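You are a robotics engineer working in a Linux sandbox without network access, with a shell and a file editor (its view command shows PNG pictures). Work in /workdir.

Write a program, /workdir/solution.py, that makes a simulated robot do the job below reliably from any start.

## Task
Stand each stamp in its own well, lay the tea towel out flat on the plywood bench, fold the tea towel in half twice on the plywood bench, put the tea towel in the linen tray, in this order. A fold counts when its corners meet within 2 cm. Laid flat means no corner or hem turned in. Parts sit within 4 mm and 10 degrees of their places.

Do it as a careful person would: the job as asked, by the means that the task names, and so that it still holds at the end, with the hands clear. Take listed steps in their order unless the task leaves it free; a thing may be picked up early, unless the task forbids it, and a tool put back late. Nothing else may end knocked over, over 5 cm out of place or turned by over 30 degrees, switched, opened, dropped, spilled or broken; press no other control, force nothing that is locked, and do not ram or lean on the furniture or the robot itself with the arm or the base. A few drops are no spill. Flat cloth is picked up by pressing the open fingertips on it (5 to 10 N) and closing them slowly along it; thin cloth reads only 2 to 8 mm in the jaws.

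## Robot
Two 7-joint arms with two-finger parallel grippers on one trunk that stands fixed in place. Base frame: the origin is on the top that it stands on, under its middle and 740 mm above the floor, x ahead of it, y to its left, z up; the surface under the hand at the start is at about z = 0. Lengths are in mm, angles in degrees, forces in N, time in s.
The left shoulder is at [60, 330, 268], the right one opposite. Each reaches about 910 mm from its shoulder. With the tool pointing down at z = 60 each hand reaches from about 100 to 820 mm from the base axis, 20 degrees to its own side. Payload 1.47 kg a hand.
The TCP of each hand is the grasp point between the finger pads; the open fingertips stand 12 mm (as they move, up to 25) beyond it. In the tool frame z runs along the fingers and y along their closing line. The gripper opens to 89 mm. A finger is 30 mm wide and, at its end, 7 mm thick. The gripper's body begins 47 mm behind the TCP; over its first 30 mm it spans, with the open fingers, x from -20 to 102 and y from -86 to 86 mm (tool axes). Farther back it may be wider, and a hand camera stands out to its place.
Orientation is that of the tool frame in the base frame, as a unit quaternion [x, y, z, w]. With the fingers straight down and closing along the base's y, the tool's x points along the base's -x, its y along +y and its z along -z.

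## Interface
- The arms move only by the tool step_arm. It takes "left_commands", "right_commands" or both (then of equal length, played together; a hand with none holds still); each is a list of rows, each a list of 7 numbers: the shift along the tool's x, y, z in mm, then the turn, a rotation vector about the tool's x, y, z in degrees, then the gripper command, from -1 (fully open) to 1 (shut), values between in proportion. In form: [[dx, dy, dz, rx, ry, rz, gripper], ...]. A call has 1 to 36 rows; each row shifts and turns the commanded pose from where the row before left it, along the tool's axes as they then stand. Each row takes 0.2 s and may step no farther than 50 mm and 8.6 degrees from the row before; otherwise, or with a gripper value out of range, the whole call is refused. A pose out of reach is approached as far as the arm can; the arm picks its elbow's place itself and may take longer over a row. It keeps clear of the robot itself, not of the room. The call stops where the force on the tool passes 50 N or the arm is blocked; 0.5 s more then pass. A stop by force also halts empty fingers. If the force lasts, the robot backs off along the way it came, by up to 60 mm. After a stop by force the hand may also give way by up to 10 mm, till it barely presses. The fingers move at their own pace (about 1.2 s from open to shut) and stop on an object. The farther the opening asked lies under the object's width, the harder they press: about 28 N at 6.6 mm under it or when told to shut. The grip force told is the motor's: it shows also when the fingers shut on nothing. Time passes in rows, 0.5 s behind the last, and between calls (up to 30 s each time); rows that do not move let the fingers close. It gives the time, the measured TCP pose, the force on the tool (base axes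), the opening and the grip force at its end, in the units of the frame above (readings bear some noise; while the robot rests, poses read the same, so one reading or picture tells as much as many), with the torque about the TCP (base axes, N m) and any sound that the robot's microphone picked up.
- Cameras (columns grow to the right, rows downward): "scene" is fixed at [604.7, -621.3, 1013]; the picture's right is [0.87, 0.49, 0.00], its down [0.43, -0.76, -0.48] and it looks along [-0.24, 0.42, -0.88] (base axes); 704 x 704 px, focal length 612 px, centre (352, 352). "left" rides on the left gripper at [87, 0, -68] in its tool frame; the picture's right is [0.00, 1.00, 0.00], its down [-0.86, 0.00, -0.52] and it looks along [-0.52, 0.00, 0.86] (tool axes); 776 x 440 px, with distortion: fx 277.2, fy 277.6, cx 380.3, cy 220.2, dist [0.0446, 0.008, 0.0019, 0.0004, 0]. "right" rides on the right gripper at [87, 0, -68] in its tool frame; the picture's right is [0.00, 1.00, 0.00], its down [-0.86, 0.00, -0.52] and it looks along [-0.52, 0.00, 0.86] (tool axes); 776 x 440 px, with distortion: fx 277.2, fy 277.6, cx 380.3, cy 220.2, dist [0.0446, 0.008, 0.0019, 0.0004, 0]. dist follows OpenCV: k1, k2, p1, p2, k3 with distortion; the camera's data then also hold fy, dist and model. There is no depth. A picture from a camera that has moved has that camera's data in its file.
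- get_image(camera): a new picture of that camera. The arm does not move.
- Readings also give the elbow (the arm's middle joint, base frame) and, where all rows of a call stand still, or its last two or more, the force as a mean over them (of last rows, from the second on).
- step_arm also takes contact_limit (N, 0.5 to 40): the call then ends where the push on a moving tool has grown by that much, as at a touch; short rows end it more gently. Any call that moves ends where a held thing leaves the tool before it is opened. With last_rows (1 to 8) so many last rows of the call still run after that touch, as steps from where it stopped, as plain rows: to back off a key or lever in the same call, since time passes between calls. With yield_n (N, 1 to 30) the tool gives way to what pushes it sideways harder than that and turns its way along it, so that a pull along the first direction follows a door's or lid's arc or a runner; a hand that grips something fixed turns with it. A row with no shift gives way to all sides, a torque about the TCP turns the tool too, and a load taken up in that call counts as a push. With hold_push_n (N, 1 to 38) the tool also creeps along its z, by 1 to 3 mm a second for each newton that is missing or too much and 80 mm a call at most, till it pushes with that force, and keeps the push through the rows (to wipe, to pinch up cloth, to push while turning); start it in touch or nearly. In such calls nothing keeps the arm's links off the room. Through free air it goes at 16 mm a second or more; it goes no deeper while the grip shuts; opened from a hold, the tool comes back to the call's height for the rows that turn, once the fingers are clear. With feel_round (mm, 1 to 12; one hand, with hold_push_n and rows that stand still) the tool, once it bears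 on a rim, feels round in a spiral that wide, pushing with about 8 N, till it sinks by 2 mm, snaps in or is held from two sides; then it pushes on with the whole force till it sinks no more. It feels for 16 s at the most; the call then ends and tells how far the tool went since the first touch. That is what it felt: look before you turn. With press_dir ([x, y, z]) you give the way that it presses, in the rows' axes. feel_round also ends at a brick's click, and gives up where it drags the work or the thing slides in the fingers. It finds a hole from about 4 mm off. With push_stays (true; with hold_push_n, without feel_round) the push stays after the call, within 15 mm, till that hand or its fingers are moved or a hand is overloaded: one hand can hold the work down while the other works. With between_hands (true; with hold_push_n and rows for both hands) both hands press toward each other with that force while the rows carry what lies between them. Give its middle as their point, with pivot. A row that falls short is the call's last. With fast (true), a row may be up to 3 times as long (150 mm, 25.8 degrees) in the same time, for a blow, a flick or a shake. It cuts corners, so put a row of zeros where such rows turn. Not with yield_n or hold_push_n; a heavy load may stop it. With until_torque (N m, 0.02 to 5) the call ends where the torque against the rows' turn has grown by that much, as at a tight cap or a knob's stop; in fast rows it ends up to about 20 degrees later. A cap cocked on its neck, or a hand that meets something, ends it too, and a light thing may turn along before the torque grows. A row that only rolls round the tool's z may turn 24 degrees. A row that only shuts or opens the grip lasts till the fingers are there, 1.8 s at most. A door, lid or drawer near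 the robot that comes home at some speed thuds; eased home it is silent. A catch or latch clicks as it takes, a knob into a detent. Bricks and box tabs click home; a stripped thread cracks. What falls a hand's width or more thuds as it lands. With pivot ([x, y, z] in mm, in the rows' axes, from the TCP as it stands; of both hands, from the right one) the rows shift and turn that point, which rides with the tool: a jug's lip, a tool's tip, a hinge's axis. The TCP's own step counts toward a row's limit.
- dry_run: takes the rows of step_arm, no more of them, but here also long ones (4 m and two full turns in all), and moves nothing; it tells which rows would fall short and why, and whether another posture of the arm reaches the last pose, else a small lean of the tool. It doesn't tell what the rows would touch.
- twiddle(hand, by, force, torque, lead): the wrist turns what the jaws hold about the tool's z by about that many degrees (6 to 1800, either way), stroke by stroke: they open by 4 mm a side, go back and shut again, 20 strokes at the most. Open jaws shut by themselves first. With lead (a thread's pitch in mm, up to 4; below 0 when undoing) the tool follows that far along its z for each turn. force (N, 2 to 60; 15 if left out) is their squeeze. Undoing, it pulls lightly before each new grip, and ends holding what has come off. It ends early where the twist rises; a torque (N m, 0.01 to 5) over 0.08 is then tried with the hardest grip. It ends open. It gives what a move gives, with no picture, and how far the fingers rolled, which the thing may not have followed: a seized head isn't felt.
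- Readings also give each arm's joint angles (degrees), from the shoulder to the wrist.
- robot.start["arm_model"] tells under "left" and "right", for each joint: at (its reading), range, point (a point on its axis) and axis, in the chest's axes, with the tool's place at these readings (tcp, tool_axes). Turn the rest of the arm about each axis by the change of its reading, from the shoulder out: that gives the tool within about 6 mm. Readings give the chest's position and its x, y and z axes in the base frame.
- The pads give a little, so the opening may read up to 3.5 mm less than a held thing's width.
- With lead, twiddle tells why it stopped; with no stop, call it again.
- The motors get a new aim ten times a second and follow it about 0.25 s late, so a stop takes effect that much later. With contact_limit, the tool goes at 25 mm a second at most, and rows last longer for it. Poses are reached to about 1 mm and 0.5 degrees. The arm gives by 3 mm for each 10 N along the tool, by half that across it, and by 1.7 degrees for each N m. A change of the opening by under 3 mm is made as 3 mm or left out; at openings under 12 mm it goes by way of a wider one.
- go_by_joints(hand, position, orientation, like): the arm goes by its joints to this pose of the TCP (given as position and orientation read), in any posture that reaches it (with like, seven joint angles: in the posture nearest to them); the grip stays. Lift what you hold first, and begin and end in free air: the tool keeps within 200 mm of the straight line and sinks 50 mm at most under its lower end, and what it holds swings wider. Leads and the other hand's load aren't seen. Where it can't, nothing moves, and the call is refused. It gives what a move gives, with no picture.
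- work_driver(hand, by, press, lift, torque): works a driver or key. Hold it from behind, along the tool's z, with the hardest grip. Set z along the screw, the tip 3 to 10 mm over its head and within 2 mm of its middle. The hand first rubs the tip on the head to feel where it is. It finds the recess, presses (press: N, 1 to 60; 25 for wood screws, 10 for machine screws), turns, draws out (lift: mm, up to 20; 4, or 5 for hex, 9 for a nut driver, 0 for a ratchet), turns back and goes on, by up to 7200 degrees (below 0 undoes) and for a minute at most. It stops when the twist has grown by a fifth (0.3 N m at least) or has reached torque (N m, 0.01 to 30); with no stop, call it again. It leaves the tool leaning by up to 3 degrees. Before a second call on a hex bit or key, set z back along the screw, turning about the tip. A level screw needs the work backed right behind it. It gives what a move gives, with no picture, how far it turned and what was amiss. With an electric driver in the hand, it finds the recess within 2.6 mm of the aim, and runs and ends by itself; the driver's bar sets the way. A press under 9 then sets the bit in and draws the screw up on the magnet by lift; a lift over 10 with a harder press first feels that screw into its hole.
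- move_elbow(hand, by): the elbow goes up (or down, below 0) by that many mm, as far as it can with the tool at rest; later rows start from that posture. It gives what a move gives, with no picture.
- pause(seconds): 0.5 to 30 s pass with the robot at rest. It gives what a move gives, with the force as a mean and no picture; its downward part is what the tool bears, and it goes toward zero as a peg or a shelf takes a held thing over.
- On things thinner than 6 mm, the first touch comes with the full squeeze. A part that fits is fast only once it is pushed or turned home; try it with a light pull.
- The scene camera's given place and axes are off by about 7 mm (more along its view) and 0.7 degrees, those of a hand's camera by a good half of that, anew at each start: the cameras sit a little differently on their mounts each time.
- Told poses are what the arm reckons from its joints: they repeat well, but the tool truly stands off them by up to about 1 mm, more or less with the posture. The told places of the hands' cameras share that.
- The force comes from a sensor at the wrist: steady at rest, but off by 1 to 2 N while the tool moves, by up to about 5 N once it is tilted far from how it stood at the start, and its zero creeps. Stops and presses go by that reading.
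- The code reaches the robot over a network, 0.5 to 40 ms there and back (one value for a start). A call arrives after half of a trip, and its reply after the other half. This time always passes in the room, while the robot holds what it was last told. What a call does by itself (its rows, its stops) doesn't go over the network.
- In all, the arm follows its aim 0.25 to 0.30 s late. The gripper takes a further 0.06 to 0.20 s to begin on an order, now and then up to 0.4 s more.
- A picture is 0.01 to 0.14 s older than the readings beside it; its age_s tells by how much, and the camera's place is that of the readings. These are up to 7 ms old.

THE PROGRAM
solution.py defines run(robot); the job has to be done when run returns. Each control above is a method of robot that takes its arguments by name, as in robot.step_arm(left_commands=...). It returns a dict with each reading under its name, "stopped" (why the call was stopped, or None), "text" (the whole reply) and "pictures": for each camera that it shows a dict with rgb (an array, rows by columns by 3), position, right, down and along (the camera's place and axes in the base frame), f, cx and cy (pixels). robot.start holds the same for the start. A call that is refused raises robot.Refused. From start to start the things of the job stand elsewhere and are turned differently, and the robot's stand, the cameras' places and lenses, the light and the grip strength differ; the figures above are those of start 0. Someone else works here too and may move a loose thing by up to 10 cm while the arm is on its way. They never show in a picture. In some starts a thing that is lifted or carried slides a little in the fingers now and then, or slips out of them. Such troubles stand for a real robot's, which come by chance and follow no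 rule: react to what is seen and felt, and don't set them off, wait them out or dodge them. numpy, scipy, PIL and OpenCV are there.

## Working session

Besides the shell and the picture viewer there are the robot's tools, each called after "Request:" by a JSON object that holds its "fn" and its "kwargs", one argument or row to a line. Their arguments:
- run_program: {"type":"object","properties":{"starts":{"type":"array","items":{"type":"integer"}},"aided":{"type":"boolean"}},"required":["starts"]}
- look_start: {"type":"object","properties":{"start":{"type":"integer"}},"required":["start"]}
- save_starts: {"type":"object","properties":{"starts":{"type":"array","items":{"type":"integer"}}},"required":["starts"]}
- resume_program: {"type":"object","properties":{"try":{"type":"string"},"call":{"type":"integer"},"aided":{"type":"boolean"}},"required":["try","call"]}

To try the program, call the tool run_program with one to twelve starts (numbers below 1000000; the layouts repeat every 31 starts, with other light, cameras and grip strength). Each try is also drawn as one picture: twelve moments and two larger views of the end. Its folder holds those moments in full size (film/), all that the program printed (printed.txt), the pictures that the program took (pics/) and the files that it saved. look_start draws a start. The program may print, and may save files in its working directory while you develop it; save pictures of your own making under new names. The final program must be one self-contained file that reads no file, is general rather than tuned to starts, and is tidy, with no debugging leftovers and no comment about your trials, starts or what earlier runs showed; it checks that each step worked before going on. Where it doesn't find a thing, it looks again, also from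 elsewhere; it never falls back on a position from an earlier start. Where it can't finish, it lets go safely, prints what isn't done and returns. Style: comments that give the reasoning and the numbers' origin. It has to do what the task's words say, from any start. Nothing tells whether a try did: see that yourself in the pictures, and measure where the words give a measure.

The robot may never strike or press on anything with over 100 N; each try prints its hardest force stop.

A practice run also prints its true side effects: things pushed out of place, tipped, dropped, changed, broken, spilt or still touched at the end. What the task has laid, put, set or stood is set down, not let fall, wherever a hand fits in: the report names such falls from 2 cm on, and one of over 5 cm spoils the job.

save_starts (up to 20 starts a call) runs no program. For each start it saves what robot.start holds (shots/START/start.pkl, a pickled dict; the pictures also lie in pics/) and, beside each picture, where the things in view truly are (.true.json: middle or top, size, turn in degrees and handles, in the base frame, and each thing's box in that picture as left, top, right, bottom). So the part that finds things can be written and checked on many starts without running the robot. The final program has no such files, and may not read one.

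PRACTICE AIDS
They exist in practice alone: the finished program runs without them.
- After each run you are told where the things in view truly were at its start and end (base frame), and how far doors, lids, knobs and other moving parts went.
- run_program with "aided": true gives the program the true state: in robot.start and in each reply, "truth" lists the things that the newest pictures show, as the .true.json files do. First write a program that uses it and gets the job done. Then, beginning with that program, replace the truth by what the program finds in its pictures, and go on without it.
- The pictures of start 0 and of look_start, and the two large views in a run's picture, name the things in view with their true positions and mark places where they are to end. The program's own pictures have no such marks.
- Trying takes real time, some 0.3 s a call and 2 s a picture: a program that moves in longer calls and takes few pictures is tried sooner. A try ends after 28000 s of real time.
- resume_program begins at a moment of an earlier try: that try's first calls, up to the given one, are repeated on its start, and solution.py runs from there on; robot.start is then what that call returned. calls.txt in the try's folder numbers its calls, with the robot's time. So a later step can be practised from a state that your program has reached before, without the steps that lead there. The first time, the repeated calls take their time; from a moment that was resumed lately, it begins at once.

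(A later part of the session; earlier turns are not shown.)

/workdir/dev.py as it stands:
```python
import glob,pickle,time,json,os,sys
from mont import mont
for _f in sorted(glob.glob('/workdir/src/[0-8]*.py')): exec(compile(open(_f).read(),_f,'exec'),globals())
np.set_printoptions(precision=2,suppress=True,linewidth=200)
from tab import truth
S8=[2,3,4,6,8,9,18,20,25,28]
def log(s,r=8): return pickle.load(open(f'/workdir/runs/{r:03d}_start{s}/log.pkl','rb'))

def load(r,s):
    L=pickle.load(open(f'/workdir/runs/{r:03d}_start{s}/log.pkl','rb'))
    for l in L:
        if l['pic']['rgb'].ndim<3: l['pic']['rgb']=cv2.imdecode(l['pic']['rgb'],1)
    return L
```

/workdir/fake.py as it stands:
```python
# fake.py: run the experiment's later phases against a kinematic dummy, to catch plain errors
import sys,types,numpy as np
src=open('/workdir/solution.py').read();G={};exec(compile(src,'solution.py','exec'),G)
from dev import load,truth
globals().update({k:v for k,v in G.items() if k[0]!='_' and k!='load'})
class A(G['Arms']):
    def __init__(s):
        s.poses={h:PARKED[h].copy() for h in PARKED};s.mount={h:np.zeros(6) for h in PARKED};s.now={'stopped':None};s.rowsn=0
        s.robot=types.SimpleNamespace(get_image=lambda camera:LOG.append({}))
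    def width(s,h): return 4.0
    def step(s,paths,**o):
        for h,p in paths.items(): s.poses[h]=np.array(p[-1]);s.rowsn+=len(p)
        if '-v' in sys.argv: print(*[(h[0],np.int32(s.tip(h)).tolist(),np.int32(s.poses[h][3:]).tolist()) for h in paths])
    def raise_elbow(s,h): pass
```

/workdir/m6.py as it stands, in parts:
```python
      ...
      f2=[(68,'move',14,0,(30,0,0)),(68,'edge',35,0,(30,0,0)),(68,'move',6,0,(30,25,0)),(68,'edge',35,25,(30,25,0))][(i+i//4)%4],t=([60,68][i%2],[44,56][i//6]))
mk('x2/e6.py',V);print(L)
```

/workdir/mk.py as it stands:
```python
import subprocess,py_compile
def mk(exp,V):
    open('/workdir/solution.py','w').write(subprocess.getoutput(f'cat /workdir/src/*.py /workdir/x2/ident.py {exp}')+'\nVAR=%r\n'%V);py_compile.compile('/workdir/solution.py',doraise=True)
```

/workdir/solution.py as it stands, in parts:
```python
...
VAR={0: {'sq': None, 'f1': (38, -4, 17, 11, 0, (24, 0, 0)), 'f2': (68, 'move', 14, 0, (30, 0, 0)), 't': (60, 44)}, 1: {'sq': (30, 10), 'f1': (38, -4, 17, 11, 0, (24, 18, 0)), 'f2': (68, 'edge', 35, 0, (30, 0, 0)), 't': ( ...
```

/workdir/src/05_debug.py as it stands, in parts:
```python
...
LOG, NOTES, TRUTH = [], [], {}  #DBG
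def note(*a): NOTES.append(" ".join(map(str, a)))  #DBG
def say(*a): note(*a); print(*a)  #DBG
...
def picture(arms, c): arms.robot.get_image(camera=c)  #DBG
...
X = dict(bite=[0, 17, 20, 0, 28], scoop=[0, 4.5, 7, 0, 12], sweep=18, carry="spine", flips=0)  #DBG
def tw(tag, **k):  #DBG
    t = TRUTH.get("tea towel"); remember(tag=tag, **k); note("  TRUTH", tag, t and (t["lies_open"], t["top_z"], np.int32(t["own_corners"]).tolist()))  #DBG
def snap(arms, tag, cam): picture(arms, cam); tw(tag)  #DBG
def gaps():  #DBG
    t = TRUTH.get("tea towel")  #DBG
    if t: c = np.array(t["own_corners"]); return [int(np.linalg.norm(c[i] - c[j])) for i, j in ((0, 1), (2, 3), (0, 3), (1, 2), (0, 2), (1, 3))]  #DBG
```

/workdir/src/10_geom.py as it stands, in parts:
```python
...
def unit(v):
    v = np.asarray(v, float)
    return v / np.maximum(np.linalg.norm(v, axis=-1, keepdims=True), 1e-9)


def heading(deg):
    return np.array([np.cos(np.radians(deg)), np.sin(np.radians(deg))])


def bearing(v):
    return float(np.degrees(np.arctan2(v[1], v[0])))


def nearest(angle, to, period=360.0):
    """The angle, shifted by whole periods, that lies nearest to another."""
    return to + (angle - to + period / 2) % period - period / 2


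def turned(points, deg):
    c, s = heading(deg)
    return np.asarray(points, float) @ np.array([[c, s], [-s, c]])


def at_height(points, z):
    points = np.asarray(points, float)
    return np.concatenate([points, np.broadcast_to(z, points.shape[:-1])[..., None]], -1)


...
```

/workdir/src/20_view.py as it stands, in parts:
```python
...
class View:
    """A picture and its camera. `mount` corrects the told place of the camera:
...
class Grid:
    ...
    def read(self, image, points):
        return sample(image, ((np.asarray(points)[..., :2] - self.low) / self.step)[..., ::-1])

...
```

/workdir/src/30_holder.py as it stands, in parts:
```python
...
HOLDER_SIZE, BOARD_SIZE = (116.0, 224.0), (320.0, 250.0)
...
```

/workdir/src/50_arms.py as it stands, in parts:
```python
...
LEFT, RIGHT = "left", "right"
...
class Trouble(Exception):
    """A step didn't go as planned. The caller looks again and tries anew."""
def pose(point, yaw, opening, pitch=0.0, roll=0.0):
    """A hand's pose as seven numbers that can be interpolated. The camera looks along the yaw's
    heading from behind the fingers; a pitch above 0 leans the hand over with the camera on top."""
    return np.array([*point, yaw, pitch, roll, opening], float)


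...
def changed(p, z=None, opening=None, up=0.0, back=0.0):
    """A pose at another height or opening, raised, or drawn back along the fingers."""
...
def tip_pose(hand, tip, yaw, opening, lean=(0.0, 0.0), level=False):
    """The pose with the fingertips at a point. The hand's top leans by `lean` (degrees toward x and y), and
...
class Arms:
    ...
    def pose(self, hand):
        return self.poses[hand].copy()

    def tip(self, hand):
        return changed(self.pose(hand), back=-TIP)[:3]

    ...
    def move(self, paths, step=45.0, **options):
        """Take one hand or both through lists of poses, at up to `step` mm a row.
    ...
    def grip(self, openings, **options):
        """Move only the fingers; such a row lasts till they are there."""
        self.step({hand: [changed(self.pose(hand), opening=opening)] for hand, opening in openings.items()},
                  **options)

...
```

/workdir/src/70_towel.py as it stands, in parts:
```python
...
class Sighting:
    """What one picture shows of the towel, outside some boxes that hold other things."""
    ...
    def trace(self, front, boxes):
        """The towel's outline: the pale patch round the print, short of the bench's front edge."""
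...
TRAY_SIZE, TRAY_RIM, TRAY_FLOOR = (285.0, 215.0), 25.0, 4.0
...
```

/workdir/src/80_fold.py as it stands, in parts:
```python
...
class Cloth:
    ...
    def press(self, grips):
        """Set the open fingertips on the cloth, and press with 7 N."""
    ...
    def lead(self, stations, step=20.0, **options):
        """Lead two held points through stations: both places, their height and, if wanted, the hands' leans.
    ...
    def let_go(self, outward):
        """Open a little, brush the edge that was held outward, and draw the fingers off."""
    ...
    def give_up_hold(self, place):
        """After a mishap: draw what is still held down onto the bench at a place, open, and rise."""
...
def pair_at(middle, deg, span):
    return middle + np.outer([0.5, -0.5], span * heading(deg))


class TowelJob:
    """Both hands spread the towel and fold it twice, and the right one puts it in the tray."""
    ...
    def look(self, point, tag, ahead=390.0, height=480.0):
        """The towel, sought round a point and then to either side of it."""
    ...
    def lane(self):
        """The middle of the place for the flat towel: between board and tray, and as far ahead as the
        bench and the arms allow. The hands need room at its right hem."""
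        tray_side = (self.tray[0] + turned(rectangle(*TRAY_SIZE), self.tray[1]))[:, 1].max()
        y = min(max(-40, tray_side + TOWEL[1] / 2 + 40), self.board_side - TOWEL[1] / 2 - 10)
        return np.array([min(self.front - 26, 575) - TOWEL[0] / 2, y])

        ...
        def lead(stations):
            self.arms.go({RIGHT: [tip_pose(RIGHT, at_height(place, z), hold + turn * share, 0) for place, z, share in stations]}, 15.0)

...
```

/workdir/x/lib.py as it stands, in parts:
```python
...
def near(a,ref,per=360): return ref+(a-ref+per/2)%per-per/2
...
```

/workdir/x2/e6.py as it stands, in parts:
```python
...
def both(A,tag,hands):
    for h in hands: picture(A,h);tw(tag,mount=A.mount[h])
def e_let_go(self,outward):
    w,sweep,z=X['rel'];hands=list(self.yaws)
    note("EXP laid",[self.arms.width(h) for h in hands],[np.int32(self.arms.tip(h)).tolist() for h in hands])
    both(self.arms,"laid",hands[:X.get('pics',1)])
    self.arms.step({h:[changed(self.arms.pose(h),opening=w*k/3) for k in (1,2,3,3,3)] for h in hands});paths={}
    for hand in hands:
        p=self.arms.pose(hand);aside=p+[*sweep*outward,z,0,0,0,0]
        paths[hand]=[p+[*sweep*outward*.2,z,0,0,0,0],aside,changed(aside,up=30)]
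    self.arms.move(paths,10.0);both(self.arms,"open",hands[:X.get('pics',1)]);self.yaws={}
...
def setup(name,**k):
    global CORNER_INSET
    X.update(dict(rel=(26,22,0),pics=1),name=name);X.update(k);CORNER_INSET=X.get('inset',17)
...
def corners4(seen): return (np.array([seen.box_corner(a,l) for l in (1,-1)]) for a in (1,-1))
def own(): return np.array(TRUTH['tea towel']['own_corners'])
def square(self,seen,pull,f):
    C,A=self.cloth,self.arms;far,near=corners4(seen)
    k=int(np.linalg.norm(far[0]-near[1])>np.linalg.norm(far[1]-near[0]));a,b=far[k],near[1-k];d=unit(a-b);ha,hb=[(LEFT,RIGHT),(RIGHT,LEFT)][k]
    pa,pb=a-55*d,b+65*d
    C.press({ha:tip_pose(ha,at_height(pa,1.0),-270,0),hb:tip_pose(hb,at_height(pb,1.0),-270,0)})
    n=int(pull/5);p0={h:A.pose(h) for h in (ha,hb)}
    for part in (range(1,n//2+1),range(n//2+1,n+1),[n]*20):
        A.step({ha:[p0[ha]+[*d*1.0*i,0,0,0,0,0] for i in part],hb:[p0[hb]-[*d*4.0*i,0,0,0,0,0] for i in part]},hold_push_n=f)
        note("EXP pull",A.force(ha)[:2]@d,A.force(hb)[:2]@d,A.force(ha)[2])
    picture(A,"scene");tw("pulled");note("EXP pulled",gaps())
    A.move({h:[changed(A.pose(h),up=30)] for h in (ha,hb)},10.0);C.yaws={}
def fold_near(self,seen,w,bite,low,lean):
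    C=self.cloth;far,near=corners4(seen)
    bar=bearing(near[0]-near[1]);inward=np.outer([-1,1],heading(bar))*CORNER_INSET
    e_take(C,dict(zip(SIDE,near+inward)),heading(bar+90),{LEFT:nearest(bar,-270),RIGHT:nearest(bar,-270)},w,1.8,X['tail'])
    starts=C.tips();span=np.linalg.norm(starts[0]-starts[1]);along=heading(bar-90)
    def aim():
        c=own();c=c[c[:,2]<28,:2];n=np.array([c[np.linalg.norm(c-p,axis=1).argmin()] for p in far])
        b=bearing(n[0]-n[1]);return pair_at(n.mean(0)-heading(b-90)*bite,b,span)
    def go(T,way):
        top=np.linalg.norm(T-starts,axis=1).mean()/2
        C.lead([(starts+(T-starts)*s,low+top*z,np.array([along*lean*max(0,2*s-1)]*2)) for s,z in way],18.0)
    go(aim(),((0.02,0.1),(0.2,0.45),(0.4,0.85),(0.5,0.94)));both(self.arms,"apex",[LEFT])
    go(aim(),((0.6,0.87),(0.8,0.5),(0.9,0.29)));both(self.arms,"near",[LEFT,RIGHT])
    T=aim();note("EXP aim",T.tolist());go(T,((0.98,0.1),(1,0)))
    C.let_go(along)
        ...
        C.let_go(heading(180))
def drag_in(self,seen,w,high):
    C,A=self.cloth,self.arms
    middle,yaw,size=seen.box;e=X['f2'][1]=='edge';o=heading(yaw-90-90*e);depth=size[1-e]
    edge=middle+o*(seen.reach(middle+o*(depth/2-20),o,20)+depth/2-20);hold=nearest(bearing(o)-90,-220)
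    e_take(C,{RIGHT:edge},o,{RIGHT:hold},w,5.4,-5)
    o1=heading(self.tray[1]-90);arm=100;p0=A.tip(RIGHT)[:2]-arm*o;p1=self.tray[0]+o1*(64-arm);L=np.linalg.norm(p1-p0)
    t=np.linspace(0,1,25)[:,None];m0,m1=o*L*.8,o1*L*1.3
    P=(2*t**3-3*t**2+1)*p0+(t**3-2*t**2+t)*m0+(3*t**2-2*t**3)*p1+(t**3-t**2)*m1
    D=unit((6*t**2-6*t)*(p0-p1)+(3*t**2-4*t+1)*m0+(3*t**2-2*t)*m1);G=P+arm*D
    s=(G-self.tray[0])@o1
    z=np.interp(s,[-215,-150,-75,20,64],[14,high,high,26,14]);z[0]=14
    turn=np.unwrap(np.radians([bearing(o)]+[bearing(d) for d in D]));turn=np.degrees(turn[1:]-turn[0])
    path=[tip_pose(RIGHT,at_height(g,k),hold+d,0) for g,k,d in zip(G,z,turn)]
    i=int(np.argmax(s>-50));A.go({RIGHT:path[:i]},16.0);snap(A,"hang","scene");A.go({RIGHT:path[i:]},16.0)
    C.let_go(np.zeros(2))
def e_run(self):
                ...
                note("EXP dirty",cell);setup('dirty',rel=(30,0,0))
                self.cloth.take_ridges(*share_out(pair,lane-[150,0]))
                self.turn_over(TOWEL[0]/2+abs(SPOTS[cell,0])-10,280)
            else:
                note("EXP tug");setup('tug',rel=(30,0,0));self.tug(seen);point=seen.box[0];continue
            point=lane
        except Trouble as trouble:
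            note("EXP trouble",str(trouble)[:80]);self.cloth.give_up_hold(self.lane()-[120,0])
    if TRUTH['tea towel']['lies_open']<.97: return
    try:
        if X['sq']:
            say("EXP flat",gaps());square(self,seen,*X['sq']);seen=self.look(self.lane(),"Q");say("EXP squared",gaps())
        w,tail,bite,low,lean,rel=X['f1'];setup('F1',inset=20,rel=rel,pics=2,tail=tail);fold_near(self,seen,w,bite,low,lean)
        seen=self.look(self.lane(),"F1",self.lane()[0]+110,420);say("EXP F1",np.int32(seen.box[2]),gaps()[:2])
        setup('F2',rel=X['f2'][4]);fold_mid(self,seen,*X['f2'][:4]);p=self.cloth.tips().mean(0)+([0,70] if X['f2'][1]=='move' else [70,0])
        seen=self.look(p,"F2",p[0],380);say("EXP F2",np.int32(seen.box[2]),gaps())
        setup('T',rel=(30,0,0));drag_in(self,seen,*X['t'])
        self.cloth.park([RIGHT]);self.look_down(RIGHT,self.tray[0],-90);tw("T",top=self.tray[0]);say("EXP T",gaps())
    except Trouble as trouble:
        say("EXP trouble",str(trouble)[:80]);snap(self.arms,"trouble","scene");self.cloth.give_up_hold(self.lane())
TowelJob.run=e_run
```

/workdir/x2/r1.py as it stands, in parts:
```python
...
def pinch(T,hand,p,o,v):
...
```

```bash
cd /workdir && python - <<'E'
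s=open('x2/e6.py').read()
a=s.index('def fold_near');b=s.index('def drag_in');c=s.index('    if TRUTH[\'tea towel\'][\'lies_open\']<.97: return')
new='''def pinch(self,pts,yaws,w,slow,f,tilt=np.zeros((2,2))):
    C,A=self.cloth,self.arms
    C.press({h:tip_pose(h,at_height(pts[h],0.0),yaws[h],w,tilt[i],level=True) for i,h in enumerate(pts)})
    if f!=7: A.step({h:[A.pose(h)]*4 for h in pts},hold_push_n=f)
    if X['name']=='F2':
        both(A,"pressed",[LEFT]);A.step({h:[changed(A.pose(h),opening=w*k) for k in (np.linspace(1,.5,int(w/slow/2)+1)[1:] if slow else [.5])] for h in pts},hold_push_n=f);both(A,"half",[LEFT]);w=w/2
    if slow: A.step({h:[changed(A.pose(h),opening=o) for o in np.linspace(w,12,max(2,int((w-12)/slow)+1))[1:]] for h in pts},hold_push_n=f)
    A.grip({h:0.0 for h in pts},hold_push_n=f);note("EXP grip",X['name'],[A.width(h) for h in pts],np.round([A.tip(h) for h in pts],1).tolist());both(A,"pinched",[LEFT,RIGHT])
    if min(A.width(h) for h in pts)<1: raise Trouble("no hold")
def fold_hang(self,seen,w,slow):
    C,A=self.cloth,self.arms;c=own();c=c[np.argsort(-c[:,0])];far,near=(p[np.argsort(-p[:,1])] for p in (c[:2],c[2:]))
    u=unit((far-near)[:,:2]);mid=(far[:,:2]+near[:,:2]-u*0.6*(near[:,2:]-1))/2;v=unit(mid[0]-mid[1]);bar=bearing(v)
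    note("EXP mids",mid.tolist(),np.linalg.norm((far-near)[:,:2],axis=1))
    pinch(self,{LEFT:mid[0]-22*v,RIGHT:mid[1]+22*v},{LEFT:nearest(bar+180,-90),RIGHT:nearest(bar,-270)},w,slow,7)
    tips=C.tips();span=np.linalg.norm(tips[0]-tips[1]);hang=211-w/2;edge=np.array([self.front,self.lane()[1]]);mid=tips.mean(0);out=edge+[30,0]
    C.lead([(tips,20)]+[(pair_at(mid+(out-mid)*s,bar+(90-bar)*t,span),z) for s,t,z in ((0,0,hang*.6),(.3,.5,hang+25),(1,1,hang+35))],20.0);snap(A,"raised",RIGHT)
    way=hang+X['gap']
    C.lead([(pair_at(edge-[back,0],90,span),z) for back,z in ((-30,hang-50),(30,hang-80),(100,hang-120),(way-50,30),(way-10,12),(way+8,7))],16.0)
    C.let_go(heading(180))
def fold_mid(self,seen,w,slow,f,inset):
    C,A=self.cloth,self.arms;far,near=corners4(seen)
    c=own()[:,:2];c=c[np.argsort(-c[:,1])];true=np.array([c[:2].mean(0),c[2:].mean(0)])
    a,b=true.mean(0),near.mean(0);square_way=heading(bearing(true[0]-true[1])-90);along=unit(0.3*square_way+0.7*unit(a-b))
    depth=(a-b)@along;half=np.linalg.norm(true[0]-true[1])/2;d=bearing(along);b=a-along*depth
    note("EXP mid",far.tolist(),near.tolist(),true.tolist(),b-near.mean(0))
    tilt=np.array([along,-along])*6
    pinch(self,{LEFT:a-inset*along,RIGHT:b+22*along},{LEFT:nearest(d+180,-180),RIGHT:nearest(d+180,-180)},w,slow,f,tilt)
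    tips=C.tips();span=np.linalg.norm(tips[0]-tips[1]);hang=half-w/2;top=hang+45
    C.lead([(tips,20,tilt),(tips,30,tilt)],8.0);both(A,"lifted",[LEFT])
    C.lead([(tips,hang*.7,tilt),(tips,top,tilt)],16.0);both(A,"raised",[LEFT])
    y=min(-30,self.board_side-130);mid=tips.mean(0);out=np.array([self.front+40,y]);dz,lean=35,X['lean']
    C.lead([(pair_at(mid+(out-mid)*s,d+(90-d)*s,span),top,turned(tilt,(90-d)*s)) for s in (0.25,0.5,0.75,1)],25.0)
    tilt=turned(tilt,90-d);way=hang+30
    C.lead([(pair_at([self.front-back,y],90,span),z,tilt+[-lean*l,0]) for back,z,l in ((-40,hang-dz,0),(20,hang-dz-10,.5),(70,hang-dz-25,1),(way-40,30,1),(way-10,16,1),(way+10,11,1))],14.0)
    C.let_go(heading(180))
'''
end='''    if TRUTH['tea towel']['lies_open']<.97: return
    try:
        say("EXP flat",gaps(),np.int32(own()[:,2]))
        if X['sq']:
            square(self,seen,*X['sq']);seen=self.look(self.lane(),"Q");say("EXP squared",gaps())
        setup('F1',rel=(30,20,0),gap=35);fold_hang(self,seen,*X['f1'])
        seen=self.look(self.lane(),"F1",self.lane()[0]+110,420);say("EXP F1",np.int32(seen.box[2]),gaps()[:2])
        setup('F2',rel=(30,25,0));fold_mid(self,seen,*X['f2']);p=self.cloth.tips().mean(0)+[70,0]
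        seen=self.look(p,"F2",p[0],380);say("EXP F2",np.int32(seen.box[2]),gaps())
    except Trouble as trouble:
        say("EXP trouble",str(trouble)[:80]);snap(self.arms,"trouble","scene");self.cloth.give_up_hold(self.lane())
TowelJob.run=e_run
'''
s=s[:a]+new+s[b:c]+end
s=s.replace("""    for hand in hands:
        p=self.arms.pose(hand);aside""","""    if X['name']=='clean' and X['iron']:
        self.arms.move({h:[self.arms.pose(h)+[*X['iron']*outward,0,0,0,0,0]] for h in hands},10.0)
        self.arms.step({h:[self.arms.pose(h)]*5 for h in hands},hold_push_n=7);self.arms.move({h:[changed(self.arms.pose(h),up=30)] for h in hands},10.0);self.yaws={};return
    for hand in hands:
        p=self.arms.pose(hand);aside""")
s=s.replace("f2'][1]=='edge'","f2'][1]!='move'")
s=s.replace("for part in (range(1,n//2+1),range(n//2+1,n+1),[n]*20):","for part in ([*range(1,n+1)]+[n]*X.get('dwell',8),):").replace('picture(A,"scene");tw("pulled");note("EXP pulled",gaps())','pass')
open('x2/e7.py','w').write(s)
E
cat > m7.py <<'E'
from mk import mk
L=[0,1,5,18,22,26,30,31,32,36,49,57];V={}
F2=[(34,0,7,24),(50,0,7,24),(64,3,7,24),(34,3,7,24),(50,3,7,40),(80,3,7,24),(64,3,4,24),(42,3,10,24),(64,0,7,45),(50,3,4,18),(26,3,7,24),(42,3,7,24)]
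for i,s in enumerate(L):
    V[s]=dict(sq=[(35,10),(45,10),(25,10),None][i%4],f1=[(34,0),(48,0),(64,0)][i%3],f2=F2[i],iron=[0,28][i//2%2],lean=[0,20][i//3%2])
mk('x2/e7.py',V);print(L)
E
python m7.py; cat f1.py | head -40
```

```text
[0, 1, 5, 18, 22, 26, 30, 31, 32, 36, 49, 57]
from fake import *
a=A();T=TowelJob(a,[(np.array([406,305.]),0.0,BOARD_SIZE),(np.array([336,305.]),0.0,HOLDER_SIZE)]);T.tray=(np.array([386,-426.]),21,TRAY_SIZE);T.front=655
A.force=lambda s,h:np.zeros(3)
L=load(16,1);X.update(VAR[1]);LOG.append({})
def seen(tag):
    l=[l for l in L if l.get('tag')==tag][-1];TRUTH.update(l['truth']);return Sighting(View(l['pic'],l['mount']),T.boxes).trace(655,T.boxes+[T.tray])
square(T,seen('S'),60,10);print()
G['setup']('F1',inset=20,rel=(30,45,5),tail=-4);fold_near(T,seen('S'),38,17,11,0);print()
fold_mid(T,seen('F1'),68,'move',14,0);print()
fold_mid(T,seen('F1'),68,'edge',35,25);print()
s=seen('F1');s.box=(np.array([550,-30.]),0,np.array([160,215.]));s.reach=lambda *a:20;drag_in(T,s,48,50)
```

```bash
cd /workdir && cat > f2.py <<'E'
from fake import *
a=A();T=TowelJob(a,[(np.array([406,305.]),0.0,BOARD_SIZE),(np.array([336,305.]),0.0,HOLDER_SIZE)]);T.tray=(np.array([386,-426.]),21,TRAY_SIZE);T.front=655
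A.force=lambda s,h:np.zeros(3)
L=load(21,1);X.update(VAR[5]);LOG.append({})
def seen(tag):
    l=[l for l in L if l.get('tag')==tag][-1];TRUTH.update(l['truth']);return Sighting(View(l['pic'],l['mount']),T.boxes).trace(655,T.boxes+[T.tray])
square(T,seen('S'),35,10);print()
G['setup']('F1',rel=(30,20,0),gap=35);fold_hang(T,seen('Q'),48,0);print()
G['setup']('F2',rel=(30,20,0));fold_mid(T,seen('F1'),50,3,4,24);print()
G['setup']('clean');T.cloth.yaws={LEFT:0,RIGHT:0};T.cloth.let_go(heading(180))
E
python f2.py | tail -30; cat fake.py
```

```text
# fake.py: run the experiment's later phases against a kinematic dummy, to catch plain errors
import sys,types,numpy as np
src=open('/workdir/solution.py').read();G={};exec(compile(src,'solution.py','exec'),G)
from dev import load,truth
globals().update({k:v for k,v in G.items() if k[0]!='_' and k!='load'})
class A(G['Arms']):
    def __init__(s):
        s.poses={h:PARKED[h].copy() for h in PARKED};s.mount={h:np.zeros(6) for h in PARKED};s.now={'stopped':None};s.rowsn=0
        s.robot=types.SimpleNamespace(get_image=lambda camera:LOG.append({}))
    def width(s,h): return 4.0
    def step(s,paths,**o):
        for h,p in paths.items(): s.poses[h]=np.array(p[-1]);s.rowsn+=len(p)
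        if '-v' in sys.argv: print(*[(h[0],np.int32(s.tip(h)).tolist(),np.int32(s.poses[h][3:]).tolist()) for h in paths])
    def raise_elbow(s,h): pass
```

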